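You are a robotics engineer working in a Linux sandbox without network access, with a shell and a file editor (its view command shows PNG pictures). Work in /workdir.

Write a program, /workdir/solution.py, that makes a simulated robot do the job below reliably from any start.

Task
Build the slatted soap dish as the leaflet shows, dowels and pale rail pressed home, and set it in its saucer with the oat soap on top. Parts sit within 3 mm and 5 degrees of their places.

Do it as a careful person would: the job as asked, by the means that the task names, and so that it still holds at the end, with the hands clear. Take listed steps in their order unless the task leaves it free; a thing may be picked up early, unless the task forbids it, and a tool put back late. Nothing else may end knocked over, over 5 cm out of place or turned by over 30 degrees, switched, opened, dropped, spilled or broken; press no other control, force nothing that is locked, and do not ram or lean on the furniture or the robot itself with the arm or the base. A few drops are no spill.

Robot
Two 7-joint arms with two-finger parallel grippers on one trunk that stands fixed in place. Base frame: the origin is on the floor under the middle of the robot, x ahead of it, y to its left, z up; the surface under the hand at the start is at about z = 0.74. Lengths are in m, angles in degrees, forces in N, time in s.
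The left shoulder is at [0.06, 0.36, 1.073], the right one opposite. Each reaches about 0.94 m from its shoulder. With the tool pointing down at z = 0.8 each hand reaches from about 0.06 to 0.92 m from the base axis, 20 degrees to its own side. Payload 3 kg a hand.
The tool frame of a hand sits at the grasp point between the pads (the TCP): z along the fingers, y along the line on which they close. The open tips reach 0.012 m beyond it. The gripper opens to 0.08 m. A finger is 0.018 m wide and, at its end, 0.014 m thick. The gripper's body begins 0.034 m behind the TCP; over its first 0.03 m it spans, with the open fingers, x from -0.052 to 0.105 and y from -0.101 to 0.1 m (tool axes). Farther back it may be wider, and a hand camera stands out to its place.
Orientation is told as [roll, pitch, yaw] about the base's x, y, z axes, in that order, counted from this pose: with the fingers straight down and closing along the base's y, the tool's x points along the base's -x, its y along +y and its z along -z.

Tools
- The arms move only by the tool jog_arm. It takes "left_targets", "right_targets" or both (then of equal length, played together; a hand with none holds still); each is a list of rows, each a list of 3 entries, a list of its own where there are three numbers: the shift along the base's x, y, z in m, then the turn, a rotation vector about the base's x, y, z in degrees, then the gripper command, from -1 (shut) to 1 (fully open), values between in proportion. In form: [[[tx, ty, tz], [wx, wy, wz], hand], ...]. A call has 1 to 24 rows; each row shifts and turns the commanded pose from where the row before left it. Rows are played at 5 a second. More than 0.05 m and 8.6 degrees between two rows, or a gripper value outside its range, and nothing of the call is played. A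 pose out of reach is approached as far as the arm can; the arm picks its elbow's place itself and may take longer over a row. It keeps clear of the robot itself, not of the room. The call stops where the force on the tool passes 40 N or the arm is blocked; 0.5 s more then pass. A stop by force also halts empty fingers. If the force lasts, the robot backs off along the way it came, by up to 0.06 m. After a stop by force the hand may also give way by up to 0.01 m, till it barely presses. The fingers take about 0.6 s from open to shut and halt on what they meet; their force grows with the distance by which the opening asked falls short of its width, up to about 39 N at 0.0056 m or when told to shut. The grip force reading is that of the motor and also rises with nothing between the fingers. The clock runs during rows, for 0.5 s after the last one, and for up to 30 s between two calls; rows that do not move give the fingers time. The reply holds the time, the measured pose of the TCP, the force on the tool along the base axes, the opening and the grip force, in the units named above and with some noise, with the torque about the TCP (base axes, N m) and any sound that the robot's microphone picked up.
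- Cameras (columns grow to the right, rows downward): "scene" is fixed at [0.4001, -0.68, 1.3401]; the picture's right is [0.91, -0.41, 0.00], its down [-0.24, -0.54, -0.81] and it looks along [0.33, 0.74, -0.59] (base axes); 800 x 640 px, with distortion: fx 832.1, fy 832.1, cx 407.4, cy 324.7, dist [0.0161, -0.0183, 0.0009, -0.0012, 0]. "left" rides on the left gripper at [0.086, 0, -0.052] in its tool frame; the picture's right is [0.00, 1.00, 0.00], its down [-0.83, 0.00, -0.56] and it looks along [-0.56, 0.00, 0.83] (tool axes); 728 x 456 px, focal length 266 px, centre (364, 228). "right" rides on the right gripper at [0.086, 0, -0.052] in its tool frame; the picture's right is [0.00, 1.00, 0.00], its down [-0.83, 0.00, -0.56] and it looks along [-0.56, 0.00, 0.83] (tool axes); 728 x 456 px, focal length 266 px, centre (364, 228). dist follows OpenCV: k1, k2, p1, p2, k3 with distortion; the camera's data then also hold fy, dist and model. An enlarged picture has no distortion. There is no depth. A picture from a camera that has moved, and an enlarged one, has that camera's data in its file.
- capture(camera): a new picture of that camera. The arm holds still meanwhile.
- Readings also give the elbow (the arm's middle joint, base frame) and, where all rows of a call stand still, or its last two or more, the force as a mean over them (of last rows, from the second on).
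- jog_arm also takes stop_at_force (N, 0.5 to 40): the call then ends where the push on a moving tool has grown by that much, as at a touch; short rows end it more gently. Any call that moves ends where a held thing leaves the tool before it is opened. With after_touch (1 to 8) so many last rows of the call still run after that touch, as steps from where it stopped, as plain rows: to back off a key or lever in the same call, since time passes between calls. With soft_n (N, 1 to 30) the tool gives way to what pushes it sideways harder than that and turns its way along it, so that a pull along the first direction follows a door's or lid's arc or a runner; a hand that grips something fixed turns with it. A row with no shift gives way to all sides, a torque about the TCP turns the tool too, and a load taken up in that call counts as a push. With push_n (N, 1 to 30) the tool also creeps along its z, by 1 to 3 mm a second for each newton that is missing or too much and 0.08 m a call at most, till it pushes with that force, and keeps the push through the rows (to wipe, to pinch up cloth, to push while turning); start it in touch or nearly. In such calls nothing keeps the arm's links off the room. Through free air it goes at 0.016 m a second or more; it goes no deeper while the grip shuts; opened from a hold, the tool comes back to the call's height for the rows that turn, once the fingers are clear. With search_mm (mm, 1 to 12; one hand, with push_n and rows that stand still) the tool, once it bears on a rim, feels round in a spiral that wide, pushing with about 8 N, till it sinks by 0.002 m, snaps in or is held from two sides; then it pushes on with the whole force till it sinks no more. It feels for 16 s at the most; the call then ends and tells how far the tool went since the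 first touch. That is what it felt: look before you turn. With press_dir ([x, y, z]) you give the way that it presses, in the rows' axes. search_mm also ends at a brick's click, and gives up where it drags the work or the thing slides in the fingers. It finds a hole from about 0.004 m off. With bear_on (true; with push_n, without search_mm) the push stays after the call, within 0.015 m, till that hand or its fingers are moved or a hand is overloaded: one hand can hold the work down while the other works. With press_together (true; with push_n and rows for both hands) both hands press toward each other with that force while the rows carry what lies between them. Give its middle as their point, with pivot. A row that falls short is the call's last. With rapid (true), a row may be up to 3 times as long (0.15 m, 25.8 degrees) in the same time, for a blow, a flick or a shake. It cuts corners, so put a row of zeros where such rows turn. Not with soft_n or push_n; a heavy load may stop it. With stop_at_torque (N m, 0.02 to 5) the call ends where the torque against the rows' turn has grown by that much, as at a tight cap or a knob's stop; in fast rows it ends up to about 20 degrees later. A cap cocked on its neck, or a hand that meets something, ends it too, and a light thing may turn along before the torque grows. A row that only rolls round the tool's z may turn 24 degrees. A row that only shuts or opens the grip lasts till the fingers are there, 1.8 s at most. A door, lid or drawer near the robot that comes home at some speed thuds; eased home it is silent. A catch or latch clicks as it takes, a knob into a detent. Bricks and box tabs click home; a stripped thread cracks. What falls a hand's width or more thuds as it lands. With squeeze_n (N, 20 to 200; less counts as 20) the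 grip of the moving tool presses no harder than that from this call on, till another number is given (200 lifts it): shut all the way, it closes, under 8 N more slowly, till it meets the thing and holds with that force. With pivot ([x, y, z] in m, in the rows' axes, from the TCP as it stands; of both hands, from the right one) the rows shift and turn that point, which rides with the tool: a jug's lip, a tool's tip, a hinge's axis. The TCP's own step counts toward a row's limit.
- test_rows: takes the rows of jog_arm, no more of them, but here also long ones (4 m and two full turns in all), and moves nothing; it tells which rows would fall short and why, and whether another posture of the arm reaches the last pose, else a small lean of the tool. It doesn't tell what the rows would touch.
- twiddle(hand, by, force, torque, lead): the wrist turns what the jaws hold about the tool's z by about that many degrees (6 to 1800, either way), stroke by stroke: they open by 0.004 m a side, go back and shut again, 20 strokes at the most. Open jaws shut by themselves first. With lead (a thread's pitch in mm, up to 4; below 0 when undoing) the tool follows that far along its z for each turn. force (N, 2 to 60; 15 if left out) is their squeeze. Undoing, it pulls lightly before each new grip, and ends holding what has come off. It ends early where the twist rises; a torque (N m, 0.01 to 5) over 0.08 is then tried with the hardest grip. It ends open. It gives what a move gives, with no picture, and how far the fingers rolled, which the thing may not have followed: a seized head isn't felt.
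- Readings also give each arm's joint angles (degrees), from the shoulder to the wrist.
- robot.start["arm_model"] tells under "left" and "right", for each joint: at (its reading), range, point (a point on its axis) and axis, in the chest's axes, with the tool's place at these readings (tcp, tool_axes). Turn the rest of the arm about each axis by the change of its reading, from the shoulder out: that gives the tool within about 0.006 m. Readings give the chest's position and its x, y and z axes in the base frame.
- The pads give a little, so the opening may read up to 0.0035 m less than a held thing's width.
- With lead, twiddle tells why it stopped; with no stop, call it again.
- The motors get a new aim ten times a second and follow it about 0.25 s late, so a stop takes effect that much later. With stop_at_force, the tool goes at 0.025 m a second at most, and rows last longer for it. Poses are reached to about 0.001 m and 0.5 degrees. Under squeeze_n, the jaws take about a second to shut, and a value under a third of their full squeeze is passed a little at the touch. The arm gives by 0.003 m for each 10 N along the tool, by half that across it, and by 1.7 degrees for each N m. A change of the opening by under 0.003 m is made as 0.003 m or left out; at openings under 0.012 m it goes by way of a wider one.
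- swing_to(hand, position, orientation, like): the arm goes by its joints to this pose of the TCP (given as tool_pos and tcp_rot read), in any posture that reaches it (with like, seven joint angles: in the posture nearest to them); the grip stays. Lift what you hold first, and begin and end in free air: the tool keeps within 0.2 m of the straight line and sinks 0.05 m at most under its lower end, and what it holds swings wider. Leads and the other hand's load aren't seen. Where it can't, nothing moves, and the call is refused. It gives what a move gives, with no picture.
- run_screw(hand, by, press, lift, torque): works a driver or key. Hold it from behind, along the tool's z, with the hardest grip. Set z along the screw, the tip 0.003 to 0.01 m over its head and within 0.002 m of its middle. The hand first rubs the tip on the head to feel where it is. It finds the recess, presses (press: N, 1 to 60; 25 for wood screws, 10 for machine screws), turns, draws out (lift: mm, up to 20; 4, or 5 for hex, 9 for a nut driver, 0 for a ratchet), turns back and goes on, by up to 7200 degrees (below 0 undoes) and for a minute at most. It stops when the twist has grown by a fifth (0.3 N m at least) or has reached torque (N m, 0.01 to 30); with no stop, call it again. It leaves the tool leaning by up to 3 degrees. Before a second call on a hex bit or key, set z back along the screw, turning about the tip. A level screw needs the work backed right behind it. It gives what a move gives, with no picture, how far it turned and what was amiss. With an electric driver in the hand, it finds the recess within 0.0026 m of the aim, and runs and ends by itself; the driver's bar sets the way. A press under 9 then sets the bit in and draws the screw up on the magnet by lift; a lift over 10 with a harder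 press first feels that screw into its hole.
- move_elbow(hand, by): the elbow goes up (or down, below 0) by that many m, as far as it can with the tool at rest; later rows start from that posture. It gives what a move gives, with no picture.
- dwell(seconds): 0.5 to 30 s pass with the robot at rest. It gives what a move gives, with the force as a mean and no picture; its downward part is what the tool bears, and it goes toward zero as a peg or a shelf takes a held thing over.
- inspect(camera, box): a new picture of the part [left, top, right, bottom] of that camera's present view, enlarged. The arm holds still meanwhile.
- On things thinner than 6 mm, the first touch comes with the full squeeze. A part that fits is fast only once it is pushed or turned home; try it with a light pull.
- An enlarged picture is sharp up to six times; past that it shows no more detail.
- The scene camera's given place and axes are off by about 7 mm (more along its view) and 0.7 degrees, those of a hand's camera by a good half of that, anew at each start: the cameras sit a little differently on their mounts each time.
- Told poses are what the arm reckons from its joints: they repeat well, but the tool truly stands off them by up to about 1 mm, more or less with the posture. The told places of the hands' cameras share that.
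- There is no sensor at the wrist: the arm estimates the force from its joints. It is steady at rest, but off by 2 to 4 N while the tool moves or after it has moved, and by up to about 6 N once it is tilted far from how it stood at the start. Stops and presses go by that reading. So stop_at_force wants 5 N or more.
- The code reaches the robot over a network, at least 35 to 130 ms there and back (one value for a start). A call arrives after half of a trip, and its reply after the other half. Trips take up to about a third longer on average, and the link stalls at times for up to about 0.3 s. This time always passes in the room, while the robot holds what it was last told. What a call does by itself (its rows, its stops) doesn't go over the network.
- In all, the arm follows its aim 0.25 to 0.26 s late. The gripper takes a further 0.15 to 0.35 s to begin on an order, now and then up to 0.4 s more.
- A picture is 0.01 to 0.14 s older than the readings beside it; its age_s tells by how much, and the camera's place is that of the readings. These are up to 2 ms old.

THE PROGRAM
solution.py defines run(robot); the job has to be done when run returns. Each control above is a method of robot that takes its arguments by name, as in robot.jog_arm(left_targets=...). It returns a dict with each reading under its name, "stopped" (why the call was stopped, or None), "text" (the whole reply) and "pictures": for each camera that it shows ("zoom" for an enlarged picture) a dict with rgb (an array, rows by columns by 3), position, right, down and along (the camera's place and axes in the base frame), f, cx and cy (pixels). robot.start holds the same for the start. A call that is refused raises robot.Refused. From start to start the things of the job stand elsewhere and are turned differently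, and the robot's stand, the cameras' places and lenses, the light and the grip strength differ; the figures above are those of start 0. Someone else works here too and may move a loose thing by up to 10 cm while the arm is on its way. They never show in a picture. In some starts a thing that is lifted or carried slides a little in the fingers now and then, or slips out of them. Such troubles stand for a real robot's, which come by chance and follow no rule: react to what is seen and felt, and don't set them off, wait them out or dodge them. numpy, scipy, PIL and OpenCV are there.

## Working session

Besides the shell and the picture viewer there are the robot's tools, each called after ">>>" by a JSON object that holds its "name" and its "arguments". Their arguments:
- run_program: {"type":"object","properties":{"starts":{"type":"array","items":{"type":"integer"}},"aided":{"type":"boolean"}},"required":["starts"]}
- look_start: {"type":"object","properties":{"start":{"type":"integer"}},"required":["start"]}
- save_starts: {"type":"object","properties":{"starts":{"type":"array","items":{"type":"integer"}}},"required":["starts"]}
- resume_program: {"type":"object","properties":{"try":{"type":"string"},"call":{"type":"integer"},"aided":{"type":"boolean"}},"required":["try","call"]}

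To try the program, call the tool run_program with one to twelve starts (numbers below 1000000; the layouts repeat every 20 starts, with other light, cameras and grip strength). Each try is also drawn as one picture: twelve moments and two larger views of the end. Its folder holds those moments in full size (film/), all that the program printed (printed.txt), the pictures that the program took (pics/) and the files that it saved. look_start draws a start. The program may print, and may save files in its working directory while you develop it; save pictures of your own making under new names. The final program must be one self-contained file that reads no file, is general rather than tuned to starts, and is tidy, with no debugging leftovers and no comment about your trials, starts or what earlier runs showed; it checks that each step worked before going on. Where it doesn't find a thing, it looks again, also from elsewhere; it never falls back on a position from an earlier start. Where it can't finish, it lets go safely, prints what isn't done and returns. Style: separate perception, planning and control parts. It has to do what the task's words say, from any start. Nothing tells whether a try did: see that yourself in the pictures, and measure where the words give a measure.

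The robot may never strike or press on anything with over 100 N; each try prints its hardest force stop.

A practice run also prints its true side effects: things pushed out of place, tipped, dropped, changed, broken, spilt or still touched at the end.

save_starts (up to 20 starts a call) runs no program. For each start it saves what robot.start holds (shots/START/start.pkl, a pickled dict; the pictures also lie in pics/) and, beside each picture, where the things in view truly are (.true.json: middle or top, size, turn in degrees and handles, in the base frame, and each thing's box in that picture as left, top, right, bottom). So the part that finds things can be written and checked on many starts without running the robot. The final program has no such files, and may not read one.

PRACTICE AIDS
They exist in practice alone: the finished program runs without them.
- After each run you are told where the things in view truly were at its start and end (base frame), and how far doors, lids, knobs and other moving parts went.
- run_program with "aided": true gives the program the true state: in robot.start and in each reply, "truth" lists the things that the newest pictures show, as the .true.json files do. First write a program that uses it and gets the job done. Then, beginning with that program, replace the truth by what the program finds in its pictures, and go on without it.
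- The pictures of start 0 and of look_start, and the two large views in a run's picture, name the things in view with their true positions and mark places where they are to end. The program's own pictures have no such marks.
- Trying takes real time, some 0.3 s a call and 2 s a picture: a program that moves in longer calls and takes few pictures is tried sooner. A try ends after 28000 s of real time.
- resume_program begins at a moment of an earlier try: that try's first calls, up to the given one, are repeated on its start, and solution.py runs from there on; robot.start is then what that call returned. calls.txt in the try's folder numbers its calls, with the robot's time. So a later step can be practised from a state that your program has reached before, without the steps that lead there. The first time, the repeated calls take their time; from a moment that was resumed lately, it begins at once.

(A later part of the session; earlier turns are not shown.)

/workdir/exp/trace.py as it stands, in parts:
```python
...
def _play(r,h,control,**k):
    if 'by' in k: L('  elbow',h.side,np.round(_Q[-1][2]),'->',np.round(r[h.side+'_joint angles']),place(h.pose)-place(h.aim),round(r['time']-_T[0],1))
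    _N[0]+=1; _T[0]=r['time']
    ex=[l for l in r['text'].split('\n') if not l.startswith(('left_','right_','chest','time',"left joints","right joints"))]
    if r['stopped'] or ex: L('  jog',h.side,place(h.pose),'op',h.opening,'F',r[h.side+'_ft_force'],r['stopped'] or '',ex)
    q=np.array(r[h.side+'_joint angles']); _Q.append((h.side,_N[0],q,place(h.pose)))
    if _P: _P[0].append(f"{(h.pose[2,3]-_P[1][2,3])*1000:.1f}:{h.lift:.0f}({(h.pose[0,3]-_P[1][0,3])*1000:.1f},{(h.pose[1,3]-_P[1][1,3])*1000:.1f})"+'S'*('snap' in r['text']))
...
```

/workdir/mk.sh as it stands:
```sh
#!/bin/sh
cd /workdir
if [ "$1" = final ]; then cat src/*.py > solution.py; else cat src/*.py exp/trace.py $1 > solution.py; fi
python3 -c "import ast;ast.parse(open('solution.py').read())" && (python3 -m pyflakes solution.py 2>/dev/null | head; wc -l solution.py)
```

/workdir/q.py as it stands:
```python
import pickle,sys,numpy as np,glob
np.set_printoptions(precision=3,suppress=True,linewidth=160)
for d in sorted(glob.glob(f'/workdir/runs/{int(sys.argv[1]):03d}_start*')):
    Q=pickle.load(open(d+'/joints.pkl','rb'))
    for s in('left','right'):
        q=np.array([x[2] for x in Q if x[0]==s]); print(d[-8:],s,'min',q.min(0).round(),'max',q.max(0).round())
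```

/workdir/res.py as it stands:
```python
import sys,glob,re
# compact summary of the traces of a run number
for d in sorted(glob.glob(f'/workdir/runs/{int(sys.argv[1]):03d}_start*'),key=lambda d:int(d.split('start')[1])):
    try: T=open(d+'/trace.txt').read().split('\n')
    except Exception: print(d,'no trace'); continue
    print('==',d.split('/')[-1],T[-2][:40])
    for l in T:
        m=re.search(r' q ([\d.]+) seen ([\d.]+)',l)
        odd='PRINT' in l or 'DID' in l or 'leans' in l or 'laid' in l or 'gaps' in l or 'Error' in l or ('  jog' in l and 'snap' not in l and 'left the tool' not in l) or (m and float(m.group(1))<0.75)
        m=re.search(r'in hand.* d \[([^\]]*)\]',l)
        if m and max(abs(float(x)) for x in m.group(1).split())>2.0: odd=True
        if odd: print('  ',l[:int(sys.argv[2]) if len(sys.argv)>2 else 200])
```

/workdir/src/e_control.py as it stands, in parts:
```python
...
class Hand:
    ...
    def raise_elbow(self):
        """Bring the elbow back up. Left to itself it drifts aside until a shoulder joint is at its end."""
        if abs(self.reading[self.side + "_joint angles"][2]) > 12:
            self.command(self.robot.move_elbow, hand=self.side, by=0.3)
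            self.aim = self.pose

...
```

```bash
cd /workdir && sed -i "s/odd='PRINT' in l/odd='PRINT' in l and 'The dish is' not in l/" res.py; python3 res.py 20 200 | head -50; python3 q.py 20; grep elbow runs/020_start3/trace.txt | cut -c1-150 | head -12
```

```text
== 020_start3 [351 514s] cpu 30.305329599
   [5 8s]   jog left [ 0.4198 -0.02    1.0602] op 0.08 F [-0.7, 0.8, -0.1]  ['left hand out of reach, approached as far as the arm can: row 1']
   [14 28s]   jog right [ 0.3797 -0.5001  1.0797] op 0.08 F [-0.5, -0.8, -0.1]  ['right hand out of reach, approached as far as the arm can: row 1']
   [17 33s]   jog right [ 0.4201 -0.1199  1.0606] op 0.08 F [-0.9, -0.9, 0.2]  ['right hand out of reach, approached as far as the arm can: row 1']
   [22 41s]   jog right [ 0.5502 -0.36    1.0405] op 0.08 F [-0.1, -0.8, -1.1]  ['right hand out of reach, approached as far as the arm can: row 1']
   [29 64s]   jog right [ 0.5581 -0.2165  0.8847] op 0.08 F [-0.7, -0.3, 0.4]  ['right hand out of reach, approached as far as the arm can: row 1']
   [32 70s]   jog right [ 0.5564 -0.2166  0.8853] op 0.08 F [0.2, 0.1, 0.7]  ['right hand out of reach, approached as far as the arm can: row 1']
   [42 98s]   jog left [0.5406 0.0351 0.8861] op 0.0244 F [1.1, 0.8, -1.9]  ['left hand out of reach, approached as far as the arm can: row 1']
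   [103 176s]   in hand dowel v 21 [-0.6 -0.1 33.7] d [-0.3 -0.4  9.6  0.  -0.5 -0. ] q 1.0 seen 0.74
   [138 214s]   DID press_dowel [3, (0.0, 0.0)]
   [223 316s]   leans [-0.6 -0.4  0.   0.8  0.1 -0. ] [ 0.7  0.1 -0.1  0.3  0.   0.1] [1. 1. 1. 1. 1. 1.]
   [227 326s]   jog right [ 0.3798 -0.4998  1.0801] op 0.0386 F [0.3, -0.1, 0.4]  ['right hand out of reach, approached as far as the arm can: row 1']
   [255 362s]   jog right [0.5421 0.0311 0.8737] op 0.0386 F [0.2, -0.2, -0.4]  ['right hand out of reach, approached as far as the arm can: row 1']
   [257 368s]   jog left [0.3792 0.501  1.0801] op 0.0697 F [0.5, 0.3, 0.3]  ['left hand out of reach, approached as far as the arm can: row 1']
   [260 374s]   gaps [ 0.  -0.3] 1.0
   [267 386s]   jog left [0.5433 0.0308 0.8289] op 0.0246 F [1.0, -0.9, 0.2]  ['left hand out of reach, approached as far as the arm can: row 1']
   [281 413s]   jog left [0.4789 0.1028 1.0001] op 0.0386 F [1.1, 1.8, -0.8]  ['left hand out of reach, approached as far as the arm can: row 1']
   [287 424s]   locate saucer v 43 [ 0.6759 -0.0107  0.7465] 88.1 d [ 0.   0.1 -0. ] q 0.61 seen 0.71
   [287 424s]   locate saucer v 43 [ 0.6759 -0.0107  0.7465] 88.1 d [ 0.   0.1 -0.1] q 0.63 seen 0.71
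   [303 443s]   laid [0.0008 0.1559] [ 0.266  11.4291]
   [318 467s]   DID drag_clear ['soap']
   [318 467s]   DID move_aside ['soap']
   [320 470s]   jog right [ 0.6603 -0.2311  0.8398] op 0.0633 F [0.7, -1.0, -0.5]  ['right hand out of reach, approached as far as the arm can: row 1']
   [333 488s]   locate dark rail v 49 [ 0.7123 -0.0116  0.757 ] 88.6 d [-0.1  0.4  0.2] q 0.71 seen 1.82
   [333 488s]   locate dark rail v 49 [ 0.7123 -0.0116  0.757 ] 88.6 d [-0.1  0.4  0.2] q 0.72 seen 1.82
   [343 500s]   jog right [ 0.6764 -0.0109  0.8314] op 0.0697 F [0.3, -0.8, -0.4]  ['right hand out of reach, approached as far as the arm can: row 1']
   [346 503s]   laid [0.0011 0.0146] [0.0009 0.0651]
   [348 505s]   jog right [ 0.6756 -0.0009  0.847 ] op 0.0697 F [-0.1, -1.8, 1.4]  ['right hand out of reach, approached as far as the arm can: row 1']
== 020_start11 [362 517s] cpu 28.42384742
   [6 10s]   jog left [ 0.4198 -0.0195  1.06  ] op 0.08 F [1.2, -0.6, -0.5]  ['left hand out of reach, approached as far as the arm can: row 1']
   [15 30s]   jog right [ 0.3796 -0.5004  1.0805] op 0.08 F [-0.6, 0.1, 0.6]  ['right hand out of reach, approached as far as the arm can: row 1']
   [18 35s]   jog right [ 0.4195 -0.1208  1.0595] op 0.08 F [-0.1, 0.2, 0.8]  ['right hand out of reach, approached as far as the arm can: row 1']
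   [29 64s]   jog right [ 0.6361 -0.0779  0.8851] op 0.08 F [0.9, -0.6, 1.2]  ['right hand out of reach, approached as far as the arm can: row 1']
   [32 70s]   jog right [ 0.6366 -0.0783  0.8859] op 0.08 F [0.0, 0.5, 0.8]  ['right hand out of reach, approached as far as the arm can: row 1']
   [42 97s]   jog left [0.5397 0.172  0.884 ] op 0.024 F [0.8, -0.1, 0.7]  ['left hand out of reach, approached as far as the arm can: row 1']
   [137 213s]   locate dark rail v 24 [0.5418 0.1727 0.7475] -103.3 d [ 0.1 -0.3  0. ] q 0.74 seen 0.74
   [137 213s]   locate dark rail v 24 [0.5418 0.1727 0.7475] -103.3 d [ 0.1 -0.3  0. ] q 0.74 seen 0.73
   [219 306s]   leans [ 0.5  0.3  0.7 -0.1 -0.2 -0.3] [-0.4  0.1 -0.3 -0.3 -0.3 -0.1] [1. 1. 1. 1. 1. 1.]
   [222 313s]   jog right [ 0.3799 -0.4991  1.0795] op 0.0385 F [0.0, 0.0, 0.5]  ['right hand out of reach, approached as far as the arm can: row 1']
   [252 350s]   jog right [0.5421 0.1739 0.8731] op 0.0385 F [-0.4, -0.1, 1.3]  ['right hand out of reach, approached as far as the arm can: row 1']
   [254 356s]   jog left [0.3793 0.4993 1.0798] op 0.0701 F [0.9, -0.4, 0.1]  ['left hand out of reach, approached as far as the arm can: row 1']
   [256 360s]   gaps [-0.1 -0.1] 1.0
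   [258 364s]   jog right [ 0.3802 -0.4994  1.0806] op 0.0385 F [0.0, 0.2, 1.4]  ['right hand out of reach, approached as far as the arm can: row 1']
   [264 375s]   jog right [0.543  0.1743 0.8281] op 0.0248 F [-0.7, 0.6, 1.9]  ['right hand out of reach, approached as far as the arm can: row 1']
   [277 398s]   jog right [ 0.4796 -0.1027  1.0007] op 0.0389 F [-2.9, 1.9, -0.2]  ['right hand out of reach, approached as far as the arm can: row 1']
   [283 409s]   locate saucer v 41 [0.7191 0.1406 0.7465] -3.2 d [-0.  -0.2 -0.1] q 0.66 seen 0.71
   [283 409s]   locate saucer v 41 [0.7191 0.1406 0.7465] -3.2 d [-0.  -0.2 -0.1] q 0.66 seen 0.71
   [296 425s]   jog left [0.7205 0.1766 0.8206] op 0.0696 F [1.0, 0.0, -1.0]  ['left hand out of reach, approached as far as the arm can: row 1']
   [299 427s]   laid [0.0003 0.6603] [ 0.2805 68.1095]
   [301 430s]   jog left [0.7295 0.14   0.8466] op 0.0696 F [-0.7, -0.8, 1.2]  ['left hand out of reach, approached as far as the arm can: row 1']
_start11 left min [ -16.  -42.  -29.   50.  -20.   22. -144.] max [ 45.  71.  26. 152.  88.  69.  45.]
_start11 right min [ -26.  -46.  -37.   80.  -27.   32. -158.] max [ 55.  56.  36. 155.  77.  72.  40.]
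0_start3 left min [ -29.  -42.  -30.  110.  -21.   24. -144.] max [ 54.  33.  27. 152.  78.  69.  45.]
0_start3 right min [ -18.  -48.  -43.   74.  -30.   19. -158.] max [ 56.  57.  28. 155.  86.  73.  41.]
[4 7s]   elbow left [ 19.  -4.  27. 124.   2.  59.  45.] -> [ 19.  -4.  27. 124.   2.  59.  45.] [ 0.      0.0001 -0.0001] 1.0
[13 28s]   elbow right [-16. -36.  -6. 152.  -4.  65. -20.] -> [-10. -37. -12. 152.  -8.  65. -17.] [0.0002 0.     0.    ] 0.8
[16 32s]   elbow right [ 10. -21.  23. 141.   9.  59.  26.] -> [ 10. -21.  23. 141.   9.  59.  26.] [ 0.     -0.0002  0.    ] 0.9
[21 40s]   elbow right [ 14.  -8. -14. 132.  -2.  56. -88.] -> [ 14.  -8. -14. 132.  -2.  56. -88.] [0. 0. 0.] 0.9
[28 63s]   elbow right [ 36.  13. -19. 134.   7.  34. -45.] -> [ 36.  13. -19. 134.   7.  34. -45.] [-0.0001  0.      0.    ] 1.0
[31 68s]   elbow right [ 49.  14. -32. 134.  13.  34.  41.] -> [ 49.  14. -32. 134.  13.  34.  41.] [0.     0.0001 0.    ] 1.1
[41 97s]   elbow left [ 54.  22. -20. 120.  11.  40.  42.] -> [ 54.  22. -20. 120.  11.  40.  42.] [0. 0. 0.] 0.9
[226 324s]   elbow right [  9. -42. -30. 151. -21.  69.  -6.] -> [-18. -37.  -5. 152.  -4.  65. -20.] [ 0.0004 -0.0001  0.0001] 1.7
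[254 361s]   elbow right [ 14.  30.  27. 111. -20.  42.   3.] -> [ 24.  28.  16. 112. -12.  41.  -2.] [0.     0.0003 0.0001] 1.1
[256 366s]   elbow left [-15. -37.  -8. 152.  -5.  65. -19.] -> [ -5. -38. -17. 151. -12.  66. -14.] [ 0.0001 -0.0003 -0.0001] 1.2
[266 385s]   elbow left [ 15.  29.  19. 119. -17.  34. -85.] -> [ 15.  29.  19. 119. -17.  34. -85.] [0.     0.     0.0002] 0.9
[280 412s]   elbow left [  1.  -7.  21. 143.  68.  48. -28.] -> [  1.  -7.  21. 143.  68.  48. -28.] [0.     0.0001 0.0001] 0.9
```

```bash
cd /workdir && sed -i 's/_joint angles"\]\[2\]) > 12/_joint angles"][2]) > 20/' src/e_control.py && sed -i "s/    if r\['stopped'\] or ex: L/    if r['stopped'] or ex and 'by' not in k: L/" exp/trace.py && sed -i 's/float(m.group(1))<0.75/float(m.group(1))<0.58/' res.py && ./mk.sh
```

```text
1658 solution.py
```

>>> {"name": "run_program", "arguments": {"starts": [12,13,14,15,16,17,18,19,7,9,10], "aided": true}}

```text
start 12: the program ran to its end; ended at 514 s after 323 calls; force stops 3, the hardest at 92 N; side effects: dish pale is still touched; picture: runs/021_start12/film.png
truly, at the start (base frame, m): drip saucer middle [0.7, 0.025, 0.746], turned -102.0 degrees; dark rail middle [0.518, 0.16, 0.747], turned 8.0 degrees; oat soap middle [0.521, 0.004, 0.753], turned 145.0 degrees; slat dowel middle [0.65, 0.224, 0.783], turned 81.0 degrees; slat dowel middle [0.644, 0.184, 0.783], turned 81.0 degrees; slat dowel middle [0.69, 0.217, 0.783], turned 81.0 degrees; slat dowel middle [0.684, 0.178, 0.783], turned 81.0 degrees; slat dowel middle [0.729, 0.211, 0.783], turned 81.0 degrees; slat dowel middle [0.723, 0.172, 0.783], turned 81.0 degrees; pale rail middle [0.56, -0.205, 0.747], turned -102.0 degrees; honey lip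 balm middle [0.655, -0.382, 0.776], turned -25.0 degrees; rose lip balm middle [0.605, -0.382, 0.776], turned -125.0 degrees; honey lip balm middle [0.705, -0.382, 0.776], turned -100.0 degrees; dowel block middle [0.687, 0.198, 0.752], turned -99.0 degrees; mint lip balm middle [0.655, -0.428, 0.776], turned -150.0 degrees; leaflet middle [0.951, -0.1, 0.873], turned -82.0 degrees
truly, at the end (base frame, m): drip saucer middle [0.7, 0.025, 0.746], turned -102.0 degrees; dark rail middle [0.524, -0.079, 0.747], turned 180.0 degrees; oat soap middle [0.521, 0.004, 0.753], turned 145.0 degrees; slat dowel middle [0.494, -0.079, 0.784], turned -102.0 degrees; slat dowel middle [0.475, -0.079, 0.784], turned -128.0 degrees; slat dowel middle [0.533, -0.079, 0.784], turned -102.0 degrees; slat dowel middle [0.514, -0.079, 0.784], turned -124.0 degrees; slat dowel middle [0.572, -0.079, 0.784], turned -124.0 degrees; slat dowel middle [0.553, -0.079, 0.784], turned -146.0 degrees; pale rail middle [0.524, -0.079, 0.821], turned 180.0 degrees; rose lip balm middle [0.605, -0.382, 0.776], turned -125.0 degrees; dowel block middle [0.687, 0.196, 0.752], turned -98.0 degrees; honey lip balm middle [0.655, -0.382, 0.776], turned -25.0 degrees; honey lip balm middle [0.705, -0.382, 0.776], turned -100.0 degrees; pouring block middle [0.655, -0.405, 0.75], turned -90.0 degrees; mint lip balm middle [0.605, -0.428, 0.776], turned -75.0 degrees
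fit the pale rail: the pale rail does not go onto the dowels
true the dowels: the dark rail is not to be seen
true the dowels: the dark rail is not to be seen
true the dowels: the dark rail is not to be seen
true the dowels: the dark rail is not to be seen
true the dowels: the dark rail is not to be seen
withdraw: the right hand stopped short: stopped in row 3 (right hand): the force on the to
withdraw: the right hand stopped short: stopped in row 3 (right hand): the force on the to
withdraw: the right hand stopped short: stopped in row 4 (right hand): the force on the to
Not done from this step on: true the dowels.

start 13: the program ran to its end; ended at 516 s after 342 calls; force stops 0; side effects: none; picture: runs/021_start13/film.png
truly, at the start (base frame, m): drip saucer middle [0.632, -0.092, 0.746], turned -119.0 degrees; dark rail middle [0.476, -0.239, 0.747], turned -9.0 degrees; oat soap middle [0.619, -0.293, 0.753], turned -62.0 degrees; slat dowel middle [0.386, 0.023, 0.783], turned 118.0 degrees; slat dowel middle [0.405, -0.013, 0.783], turned 118.0 degrees; slat dowel middle [0.422, 0.041, 0.783], turned 118.0 degrees; slat dowel middle [0.44, 0.006, 0.783], turned 118.0 degrees; slat dowel middle [0.457, 0.06, 0.783], turned 118.0 degrees; slat dowel middle [0.476, 0.025, 0.783], turned 118.0 degrees; pale rail middle [0.445, -0.355, 0.747], turned 36.0 degrees; rose lip balm middle [0.505, -0.482, 0.776], turned -125.0 degrees; honey lip balm middle [0.555, -0.482, 0.776], turned -25.0 degrees; mint lip balm middle [0.505, -0.528, 0.776], turned -75.0 degrees; honey lip balm middle [0.605, -0.482, 0.776], turned -100.0 degrees; leaflet middle [0.861, -0.071, 0.873], turned -97.0 degrees; mint lip balm middle [0.555, -0.528,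 0.776], turned -150.0 degrees
truly, at the end (base frame, m): drip saucer middle [0.632, -0.092, 0.746], turned -119.0 degrees; dark rail middle [0.665, -0.11, 0.757], turned 61.0 degrees; oat soap middle [0.633, -0.091, 0.775], turned -118.0 degrees; slat dowel middle [0.628, -0.101, 0.757], turned 56.0 degrees; slat dowel middle [0.657, -0.05, 0.757], turned 61.0 degrees; slat dowel middle [0.619, -0.118, 0.757], turned 54.0 degrees; slat dowel middle [0.647, -0.067, 0.757], turned 61.0 degrees; slat dowel middle [0.609, -0.135, 0.757], turned -119.0 degrees; slat dowel middle [0.638, -0.084, 0.757], turned 61.0 degrees; pale rail middle [0.601, -0.075, 0.757], turned 61.0 degrees; rose lip balm middle [0.505, -0.482, 0.776], turned -125.0 degrees; mint lip balm middle [0.505, -0.528, 0.776], turned -75.0 degrees; honey lip balm middle [0.555, -0.482, 0.776], turned -25.0 degrees; mint lip balm middle [0.555, -0.528, 0.776], turned -150.0 degrees; pouring block middle [0.555, -0.505, 0.75], turned -90.0 degrees; honey lip balm middle [0.605, -0.482, 0.776], turned -100.0 degrees
The dish is built and lies in its saucer with the soap.

start 14: the program ran to its end; ended at 571 s after 364 calls; force stops 0; side effects: none; picture: runs/021_start14/film.png
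truly, at the start (base frame, m): drip saucer middle [0.631, 0.064, 0.746], turned -90.0 degrees; dark rail middle [0.528, 0.041, 0.747], turned 89.0 degrees; oat soap middle [0.607, -0.164, 0.753], turned -49.0 degrees; slat dowel middle [0.571, 0.229, 0.783], turned 108.0 degrees; slat dowel middle [0.584, 0.191, 0.783], turned 108.0 degrees; slat dowel middle [0.609, 0.241, 0.783], turned 108.0 degrees; slat dowel middle [0.622, 0.203, 0.783], turned 108.0 degrees; slat dowel middle [0.648, 0.253, 0.783], turned 108.0 degrees; slat dowel middle [0.66, 0.215, 0.783], turned 108.0 degrees; pale rail middle [0.441, 0.18, 0.747], turned 127.0 degrees; honey lip balm middle [0.555, -0.332, 0.776], turned -25.0 degrees; honey lip balm middle [0.605, -0.332, 0.776], turned -100.0 degrees; rose lip balm middle [0.505, -0.332, 0.776], turned -125.0 degrees; dowel block middle [0.616, 0.222, 0.752], turned -72.0 degrees; mint lip balm middle [0.555, -0.378, 0.776], turned -150.0 degrees; rose lip balm middle [0.605, -0.378, 0.776], turned -50.0 degrees
truly, at the end (base frame, m): drip saucer middle [0.631, 0.064, 0.746], turned -90.0 degrees; dark rail middle [0.668, 0.063, 0.758], turned -90.0 degrees; oat soap middle [0.631, 0.065, 0.775], turned -91.0 degrees; slat dowel middle [0.632, 0.073, 0.757], turned -90.0 degrees; slat dowel middle [0.632, 0.112, 0.757], turned -90.0 degrees; slat dowel middle [0.632, 0.054, 0.757], turned -90.0 degrees; slat dowel middle [0.632, 0.093, 0.757], turned -90.0 degrees; slat dowel middle [0.631, 0.015, 0.758], turned -90.0 degrees; slat dowel middle [0.631, 0.034, 0.757], turned -90.0 degrees; pale rail middle [0.595, 0.064, 0.758], turned -90.0 degrees; mint lip balm middle [0.505, -0.378, 0.776], turned -75.0 degrees; rose lip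 balm middle [0.505, -0.332, 0.776], turned -125.0 degrees; mint lip balm middle [0.555, -0.378, 0.776], turned -150.0 degrees; display stand middle [0.575, -0.54, 0.766], turned -90.0 degrees; honey lip balm middle [0.555, -0.332, 0.776], turned -25.0 degrees; rose lip balm middle [0.605, -0.378, 0.776], turned -50.0 degrees
fit dowel 6: the dowel slipped out of the left hand
The dish is built and lies in its saucer with the soap.

start 15: the program ran to its end; ended at 609 s after 390 calls; force stops 0; side effects: none; picture: runs/021_start15/film.png
truly, at the start (base frame, m): drip saucer middle [0.693, 0.008, 0.746], turned -106.0 degrees; dark rail middle [0.522, 0.089, 0.747], turned -73.0 degrees; oat soap middle [0.499, -0.108, 0.753], turned 116.0 degrees; slat dowel middle [0.601, 0.198, 0.783], turned 74.0 degrees; slat dowel middle [0.59, 0.16, 0.783], turned 74.0 degrees; slat dowel middle [0.639, 0.188, 0.783], turned 74.0 degrees; slat dowel middle [0.629, 0.149, 0.783], turned 74.0 degrees; slat dowel middle [0.678, 0.177, 0.783], turned 74.0 degrees; slat dowel middle [0.667, 0.138, 0.783], turned 74.0 degrees; pale rail middle [0.68, -0.235, 0.747], turned 145.0 degrees; dowel block middle [0.634, 0.168, 0.752], turned -106.0 degrees; rose lip balm middle [0.555, -0.382, 0.776], turned -125.0 degrees; honey lip balm middle [0.605, -0.382, 0.776], turned -25.0 degrees; honey lip balm middle [0.655, -0.382, 0.776], turned -100.0 degrees; mint lip balm middle [0.555, -0.428, 0.776], turned -75.0 degrees; pouring block middle [0.605, -0.405, 0.75], turned -90.0 degrees
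truly, at the end (base frame, m): drip saucer middle [0.693, 0.008, 0.746], turned -106.0 degrees; dark rail middle [0.729, -0.003, 0.757], turned 73.0 degrees; oat soap middle [0.693, 0.007, 0.775], turned 73.0 degrees; slat dowel middle [0.697, 0.017, 0.757], turned -107.0 degrees; slat dowel middle [0.708, 0.054, 0.757], turned -107.0 degrees; slat dowel middle [0.691, -0.001, 0.757], turned -107.0 degrees; slat dowel middle [0.702, 0.036, 0.757], turned -107.0 degrees; slat dowel middle [0.679, -0.039, 0.757], turned -107.0 degrees; slat dowel middle [0.685, -0.02, 0.757], turned -107.0 degrees; pale rail middle [0.659, 0.019, 0.757], turned -107.0 degrees; mint lip balm middle [0.555, -0.428, 0.776], turned -75.0 degrees; rose lip balm middle [0.555, -0.382, 0.776], turned -125.0 degrees; mint lip balm middle [0.605, -0.428, 0.776], turned -150.0 degrees; honey lip balm middle [0.605, -0.382, 0.776], turned -25.0 degrees; pouring block middle [0.605, -0.405, 0.75], turned -90.0 degrees; display stand middle [0.625, -0.59, 0.766], turned -90.0 degrees
fit dowel 3: the dowel slipped out of the left hand
The dish is built and lies in its saucer with the soap.

start 16: the program ran to its end; ended at 571 s after 373 calls; force stops 0; side effects: none; picture: runs/021_start16/film.png
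truly, at the start (base frame, m): drip saucer middle [0.559, -0.033, 0.746], turned 161.0 degrees; dark rail middle [0.613, -0.198, 0.747], turned 162.0 degrees; oat soap middle [0.65, -0.3, 0.753], turned 70.0 degrees; slat dowel middle [0.585, 0.133, 0.783], turned 117.0 degrees; slat dowel middle [0.603, 0.098, 0.783], turned 117.0 degrees; slat dowel middle [0.621, 0.151, 0.783], turned 117.0 degrees; slat dowel middle [0.639, 0.116, 0.783], turned 117.0 degrees; slat dowel middle [0.656, 0.169, 0.783], turned 117.0 degrees; slat dowel middle [0.674, 0.134, 0.783], turned 117.0 degrees; pale rail middle [0.461, -0.235, 0.747], turned 107.0 degrees; dowel block middle [0.63, 0.133, 0.752], turned -63.0 degrees; honey lip balm middle [0.605, -0.432, 0.776], turned -25.0 degrees; rose lip balm middle [0.555, -0.432, 0.776], turned -125.0 degrees; honey lip balm middle [0.655, -0.432, 0.776], turned -100.0 degrees; mint lip balm middle [0.605, -0.478, 0.776], turned -150.0 degrees; mint lip balm middle [0.555, -0.478, 0.776], turned -75.0 degrees
truly, at the end (base frame, m): drip saucer middle [0.559, -0.033, 0.746], turned 161.0 degrees; dark rail middle [0.571, 0.002, 0.757], turned 161.0 degrees; oat soap middle [0.559, -0.033, 0.775], turned 161.0 degrees; slat dowel middle [0.605, -0.049, 0.757], turned 162.0 degrees; slat dowel middle [0.587, -0.042, 0.757], turned 163.0 degrees; slat dowel middle [0.569, -0.036, 0.757], turned 162.0 degrees; slat dowel middle [0.55, -0.03, 0.757], turned 163.0 degrees; slat dowel middle [0.532, -0.024, 0.757], turned 162.0 degrees; slat dowel middle [0.513, -0.017, 0.757], turned -22.0 degrees; pale rail middle [0.547, -0.068, 0.757], turned -19.0 degrees; mint lip balm middle [0.555, -0.478, 0.776], turned -75.0 degrees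; rose lip balm middle [0.555, -0.432, 0.776], turned -125.0 degrees; mint lip balm middle [0.605, -0.478, 0.776], turned -150.0 degrees; honey lip balm middle [0.605, -0.432, 0.776], turned -25.0 degrees; pouring block middle [0.605, -0.455, 0.75], turned -90.0 degrees; rose lip balm middle [0.655, -0.478, 0.776], turned -50.0 degrees
The dish is built and lies in its saucer with the soap.

start 17: the program ran to its end; ended at 687 s after 433 calls; force stops 0; side effects: none; picture: runs/021_start17/film.png
truly, at the start (base frame, m): drip saucer middle [0.596, -0.099, 0.746], turned -92.0 degrees; dark rail middle [0.415, 0.064, 0.747], turned 8.0 degrees; oat soap middle [0.659, -0.281, 0.753], turned -96.0 degrees; slat dowel middle [0.537, 0.111, 0.783], turned 94.0 degrees; slat dowel middle [0.54, 0.071, 0.783], turned 94.0 degrees; slat dowel middle [0.577, 0.114, 0.783], turned 94.0 degrees; slat dowel middle [0.58, 0.074, 0.783], turned 94.0 degrees; slat dowel middle [0.617, 0.117, 0.783], turned 94.0 degrees; slat dowel middle [0.62, 0.077, 0.783], turned 94.0 degrees; pale rail middle [0.463, -0.161, 0.747], turned -86.0 degrees; dowel block middle [0.579, 0.094, 0.752], turned -86.0 degrees; rose lip balm middle [0.505, -0.482, 0.776], turned -125.0 degrees; honey lip balm middle [0.555, -0.482, 0.776], turned -25.0 degrees; honey lip balm middle [0.605, -0.482, 0.776], turned -100.0 degrees; mint lip balm middle [0.505, -0.528, 0.776], turned -75.0 degrees; mint lip balm middle [0.555, -0.528, 0.776], turned -150.0 degrees
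truly, at the end (base frame, m): drip saucer middle [0.597, -0.099, 0.746], turned -92.0 degrees; dark rail middle [0.634, -0.1, 0.757], turned -92.0 degrees; oat soap middle [0.598, -0.099, 0.775], turned -91.0 degrees; slat dowel middle [0.598, -0.07, 0.757], turned 92.0 degrees; slat dowel middle [0.599, -0.05, 0.757], turned -92.0 degrees; slat dowel middle [0.597, -0.109, 0.757], turned -93.0 degrees; slat dowel middle [0.598, -0.089, 0.757], turned -92.0 degrees; slat dowel middle [0.596, -0.148, 0.757], turned -92.0 degrees; slat dowel middle [0.596, -0.128, 0.757], turned -92.0 degrees; pale rail middle [0.561, -0.098, 0.757], turned 88.0 degrees; rose lip balm middle [0.505, -0.482, 0.776], turned -125.0 degrees; mint lip balm middle [0.505, -0.528, 0.776], turned -75.0 degrees; honey lip balm middle [0.555, -0.482, 0.776], turned -25.0 degrees; mint lip balm middle [0.555, -0.528, 0.776], turned -150.0 degrees; pouring block middle [0.555, -0.505, 0.75], turned -90.0 degrees; honey lip balm middle [0.605, -0.482, 0.776], turned -100.0 degrees
lay the soap on the dish: the soap slipped out of the right hand
lay the soap on the dish: the soap is not where it was
The dish is built and lies in its saucer with the soap.

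start 18: the program ran to its end; ended at 487 s after 345 calls; force stops 0; side effects: none; picture: runs/021_start18/film.png
truly, at the start (base frame, m): drip saucer middle [0.671, -0.087, 0.746], turned -166.0 degrees; dark rail middle [0.513, -0.02, 0.747], turned -114.0 degrees; oat soap middle [0.606, -0.39, 0.753], turned 61.0 degrees; slat dowel middle [0.593, 0.118, 0.783], turned 90.0 degrees; slat dowel middle [0.593, 0.078, 0.783], turned 90.0 degrees; slat dowel middle [0.633, 0.118, 0.783], turned 90.0 degrees; slat dowel middle [0.633, 0.078, 0.783], turned 90.0 degrees; slat dowel middle [0.673, 0.118, 0.783], turned 90.0 degrees; slat dowel middle [0.673, 0.078, 0.783], turned 90.0 degrees; pale rail middle [0.707, -0.272, 0.747], turned 6.0 degrees; dowel block middle [0.633, 0.098, 0.752], turned -90.0 degrees; rose lip balm middle [0.555, -0.482, 0.776], turned -125.0 degrees; honey lip balm middle [0.605, -0.482, 0.776], turned -25.0 degrees; mint lip balm middle [0.555, -0.528, 0.776], turned -75.0 degrees; honey lip balm middle [0.655, -0.482, 0.776], turned -100.0 degrees; mint lip balm middle [0.605, -0.528, 0.776], turned -150.0 degrees
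truly, at the end (base frame, m): drip saucer middle [0.671, -0.087, 0.746], turned -166.0 degrees; dark rail middle [0.68, -0.123, 0.758], turned 13.0 degrees; oat soap middle [0.672, -0.088, 0.775], turned 13.0 degrees; slat dowel middle [0.681, -0.085, 0.757], turned -166.0 degrees; slat dowel middle [0.719, -0.076, 0.757], turned -167.0 degrees; slat dowel middle [0.662, -0.09, 0.757], turned -166.0 degrees; slat dowel middle [0.7, -0.081, 0.757], turned -167.0 degrees; slat dowel middle [0.624, -0.099, 0.757], turned -167.0 degrees; slat dowel middle [0.643, -0.094, 0.757], turned -167.0 degrees; pale rail middle [0.663, -0.052, 0.758], turned -167.0 degrees; rose lip balm middle [0.555, -0.482, 0.776], turned -125.0 degrees; mint lip balm middle [0.555, -0.528, 0.776], turned -75.0 degrees; honey lip balm middle [0.605, -0.482, 0.776], turned -25.0 degrees; mint lip balm middle [0.605, -0.528, 0.776], turned -150.0 degrees; pouring block middle [0.605, -0.505, 0.75], turned -90.0 degrees; honey lip balm middle [0.655, -0.482, 0.776], turned -100.0 degrees
The dish is built and lies in its saucer with the soap.

start 19: the program ran to its end; ended at 550 s after 358 calls; force stops 0; side effects: none; picture: runs/021_start19/film.png
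truly, at the start (base frame, m): drip saucer middle [0.696, 0.026, 0.746], turned 109.0 degrees; dark rail middle [0.508, 0.138, 0.747], turned -99.0 degrees; oat soap middle [0.585, -0.126, 0.753], turned 150.0 degrees; slat dowel middle [0.604, 0.215, 0.783], turned 94.0 degrees; slat dowel middle [0.606, 0.175, 0.783], turned 94.0 degrees; slat dowel middle [0.644, 0.217, 0.783], turned 94.0 degrees; slat dowel middle [0.646, 0.177, 0.783], turned 94.0 degrees; slat dowel middle [0.684, 0.22, 0.783], turned 94.0 degrees; slat dowel middle [0.686, 0.18, 0.783], turned 94.0 degrees; pale rail middle [0.702, -0.231, 0.747], turned 17.0 degrees; leaflet middle [0.944, -0.098, 0.873], turned -90.0 degrees; honey lip balm middle [0.655, -0.382, 0.776], turned -25.0 degrees; rose lip balm middle [0.605, -0.382, 0.776], turned -125.0 degrees; honey lip balm middle [0.705, -0.382, 0.776], turned -100.0 degrees; dowel block middle [0.645, 0.197, 0.752], turned -86.0 degrees; pouring block middle [0.655, -0.405, 0.75], turned -90.0 degrees
truly, at the end (base frame, m): drip saucer middle [0.696, 0.026, 0.746], turned 109.0 degrees; dark rail middle [0.731, 0.037, 0.757], turned 108.0 degrees; oat soap middle [0.696, 0.025, 0.775], turned 108.0 degrees; slat dowel middle [0.687, 0.053, 0.757], turned -71.0 degrees; slat dowel middle [0.681, 0.072, 0.757], turned -72.0 degrees; slat dowel middle [0.7, 0.016, 0.757], turned -71.0 degrees; slat dowel middle [0.693, 0.035, 0.757], turned -72.0 degrees; slat dowel middle [0.712, -0.021, 0.757], turned -72.0 degrees; slat dowel middle [0.706, -0.003, 0.757], turned -72.0 degrees; pale rail middle [0.662, 0.014, 0.757], turned -72.0 degrees; mint lip balm middle [0.605, -0.428, 0.776], turned -75.0 degrees; rose lip balm middle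 [0.605, -0.382, 0.776], turned -125.0 degrees; mint lip balm middle [0.655, -0.428, 0.776], turned -150.0 degrees; honey lip balm middle [0.655, -0.382, 0.776], turned -25.0 degrees; pouring block middle [0.655, -0.405, 0.75], turned -90.0 degrees; display stand middle [0.675, -0.59, 0.766], turned -90.0 degrees
fit dowel 3: the dowel slipped out of the left hand
The dish is built and lies in its saucer with the soap.

start 7: the program ran to its end; ended at 579 s after 380 calls; force stops 0; side effects: none; picture: runs/021_start7/film.png
truly, at the start (base frame, m): drip saucer middle [0.623, 0.001, 0.746], turned 105.0 degrees; dark rail middle [0.488, -0.166, 0.747], turned -34.0 degrees; oat soap middle [0.706, -0.213, 0.753], turned -71.0 degrees; slat dowel middle [0.607, 0.192, 0.783], turned 103.0 degrees; slat dowel middle [0.617, 0.153, 0.783], turned 103.0 degrees; slat dowel middle [0.646, 0.201, 0.783], turned 103.0 degrees; slat dowel middle [0.656, 0.162, 0.783], turned 103.0 degrees; slat dowel middle [0.685, 0.21, 0.783], turned 103.0 degrees; slat dowel middle [0.694, 0.172, 0.783], turned 103.0 degrees; pale rail middle [0.623, -0.275, 0.747], turned 96.0 degrees; dowel block middle [0.651, 0.182, 0.752], turned -77.0 degrees; honey lip balm middle [0.605, -0.382, 0.776], turned -25.0 degrees; honey lip balm middle [0.655, -0.382, 0.776], turned -100.0 degrees; rose lip balm middle [0.555, -0.382, 0.776], turned -125.0 degrees; mint lip balm middle [0.605, -0.428, 0.776], turned -150.0 degrees; leaflet middle [0.917, -0.033, 0.873], turned -85.0 degrees
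truly, at the end (base frame, m): drip saucer middle [0.623, 0.001, 0.746], turned 105.0 degrees; dark rail middle [0.658, 0.012, 0.758], turned 105.0 degrees; oat soap middle [0.623, 0.003, 0.775], turned -75.0 degrees; slat dowel middle [0.621, 0.012, 0.757], turned -74.0 degrees; slat dowel middle [0.61, 0.049, 0.757], turned -75.0 degrees; slat dowel middle [0.631, -0.026, 0.757], turned -73.0 degrees; slat dowel middle [0.616, 0.03, 0.757], turned -74.0 degrees; slat dowel middle [0.636, -0.045, 0.758], turned -74.0 degrees; slat dowel middle [0.626, -0.007, 0.757], turned -75.0 degrees; pale rail middle [0.588, -0.007, 0.758], turned 105.0 degrees; mint lip balm middle [0.555, -0.428, 0.776], turned -75.0 degrees; rose lip balm middle [0.555, -0.382, 0.776], turned -125.0 degrees; mint lip balm middle [0.605, -0.428, 0.776], turned -150.0 degrees; honey lip balm middle [0.605, -0.382, 0.776], turned -25.0 degrees; pouring block middle [0.605, -0.405, 0.75], turned -90.0 degrees; display stand middle [0.625, -0.59, 0.766], turned -90.0 degrees
The dish is built and lies in its saucer with the soap.

start 9: the program ran to its end; ended at 644 s after 384 calls; force stops 1, the hardest at 41 N; side effects: none; picture: runs/021_start9/film.png
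truly, at the start (base frame, m): drip saucer middle [0.567, -0.049, 0.746], turned -97.0 degrees; dark rail middle [0.401, 0.155, 0.747], turned 98.0 degrees; oat soap middle [0.356, -0.097, 0.753], turned 116.0 degrees; slat dowel middle [0.489, 0.249, 0.783], turned 86.0 degrees; slat dowel middle [0.486, 0.209, 0.783], turned 86.0 degrees; slat dowel middle [0.529, 0.246, 0.783], turned 86.0 degrees; slat dowel middle [0.526, 0.206, 0.783], turned 86.0 degrees; slat dowel middle [0.569, 0.244, 0.783], turned 86.0 degrees; slat dowel middle [0.566, 0.204, 0.783], turned 86.0 degrees; pale rail middle [0.527, -0.223, 0.747], turned 108.0 degrees; dowel block middle [0.528, 0.226, 0.752], turned -94.0 degrees; leaflet middle [0.792, -0.032, 0.873], turned -101.0 degrees; honey lip balm middle [0.555, -0.382, 0.776], turned -100.0 degrees; honey lip balm middle [0.505, -0.382, 0.776], turned -25.0 degrees; rose lip balm middle [0.455, -0.382, 0.776], turned -125.0 degrees; rose lip balm middle [0.555, -0.428, 0.776], turned -50.0 degrees
truly, at the end (base frame, m): drip saucer middle [0.567, -0.049, 0.746], turned -97.0 degrees; dark rail middle [0.403, 0.158, 0.747], turned 95.0 degrees; oat soap middle [0.356, -0.097, 0.753], turned 116.0 degrees; slat dowel middle [0.406, 0.129, 0.784], turned 39.0 degrees; slat dowel middle [0.407, 0.11, 0.784], turned 46.0 degrees; slat dowel middle [0.404, 0.149, 0.784], turned 47.0 degrees; slat dowel middle [0.456, 0.135, 0.745], turned -103.0 degrees; slat dowel middle [0.401, 0.188, 0.784], turned 77.0 degrees; slat dowel middle [0.403, 0.169, 0.784], turned 84.0 degrees; pale rail middle [0.527, -0.223, 0.747], turned 108.0 degrees; mint lip balm middle [0.455, -0.428, 0.776], turned -75.0 degrees; rose lip balm middle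 [0.455, -0.382, 0.776], turned -125.0 degrees; mint lip balm middle [0.505, -0.428, 0.776], turned -150.0 degrees; honey lip balm middle [0.505, -0.382, 0.776], turned -25.0 degrees; rose lip balm middle [0.555, -0.428, 0.776], turned -50.0 degrees; display stand middle [0.525, -0.59, 0.766], turned -90.0 degrees
fit dowel 2: the dowel slipped out of the left hand
fit dowel 3: the dowel slipped out of the left hand
fit dowel 4: the left hand stopped short: stopped in row 2 (left hand): the force on the t
fit dowel 6: no dowel is within reach
fit dowel 6: no dowel is within reach
fit dowel 6: no dowel is within reach
fit dowel 6: no dowel is within reach
fit dowel 6: no dowel is within reach
fit dowel 6: no dowel is within reach
Not done from this step on: fit dowel 6.

start 10: the program ran to its end; ended at 552 s after 382 calls; force stops 0; side effects: none; picture: runs/021_start10/film.png
truly, at the start (base frame, m): drip saucer middle [0.648, -0.227, 0.746], turned 9.0 degrees; dark rail middle [0.508, -0.015, 0.747], turned 35.0 degrees; oat soap middle [0.462, -0.199, 0.753], turned 160.0 degrees; slat dowel middle [0.535, 0.175, 0.783], turned 84.0 degrees; slat dowel middle [0.531, 0.135, 0.783], turned 84.0 degrees; slat dowel middle [0.575, 0.171, 0.783], turned 84.0 degrees; slat dowel middle [0.571, 0.131, 0.783], turned 84.0 degrees; slat dowel middle [0.615, 0.167, 0.783], turned 84.0 degrees; slat dowel middle [0.611, 0.127, 0.783], turned 84.0 degrees; pale rail middle [0.678, -0.059, 0.747], turned 1.0 degrees; rose lip balm middle [0.555, -0.382, 0.776], turned -125.0 degrees; honey lip balm middle [0.605, -0.382, 0.776], turned -25.0 degrees; mint lip balm middle [0.555, -0.428, 0.776], turned -75.0 degrees; dowel block middle [0.573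, 0.151, 0.752], turned -96.0 degrees; mint lip balm middle [0.605, -0.428, 0.776], turned -150.0 degrees; honey lip balm middle [0.655, -0.382, 0.776], turned -100.0 degrees
truly, at the end (base frame, m): drip saucer middle [0.648, -0.227, 0.746], turned 9.0 degrees; dark rail middle [0.643, -0.19, 0.758], turned 9.0 degrees; oat soap middle [0.648, -0.227, 0.775], turned -172.0 degrees; slat dowel middle [0.658, -0.225, 0.757], turned 8.0 degrees; slat dowel middle [0.6, -0.234, 0.757], turned 9.0 degrees; slat dowel middle [0.677, -0.222, 0.757], turned 8.0 degrees; slat dowel middle [0.619, -0.231, 0.757], turned 8.0 degrees; slat dowel middle [0.696, -0.219, 0.757], turned 9.0 degrees; slat dowel middle [0.639, -0.228, 0.757], turned 9.0 degrees; pale rail middle [0.654, -0.263, 0.758], turned 9.0 degrees; mint lip balm middle [0.555, -0.428, 0.776], turned -75.0 degrees; rose lip balm middle [0.555, -0.382, 0.776], turned -125.0 degrees; mint lip balm middle [0.605, -0.428, 0.776], turned -150.0 degrees; honey lip balm middle [0.605, -0.382, 0.776], turned -25.0 degrees; pouring block middle [0.605, -0.405, 0.75], turned -90.0 degrees; display stand middle [0.625, -0.59, 0.766], turned -90.0 degrees
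lay the soap on the dish: the soap is not where it was
The dish is built and lies in its saucer with the soap.
```

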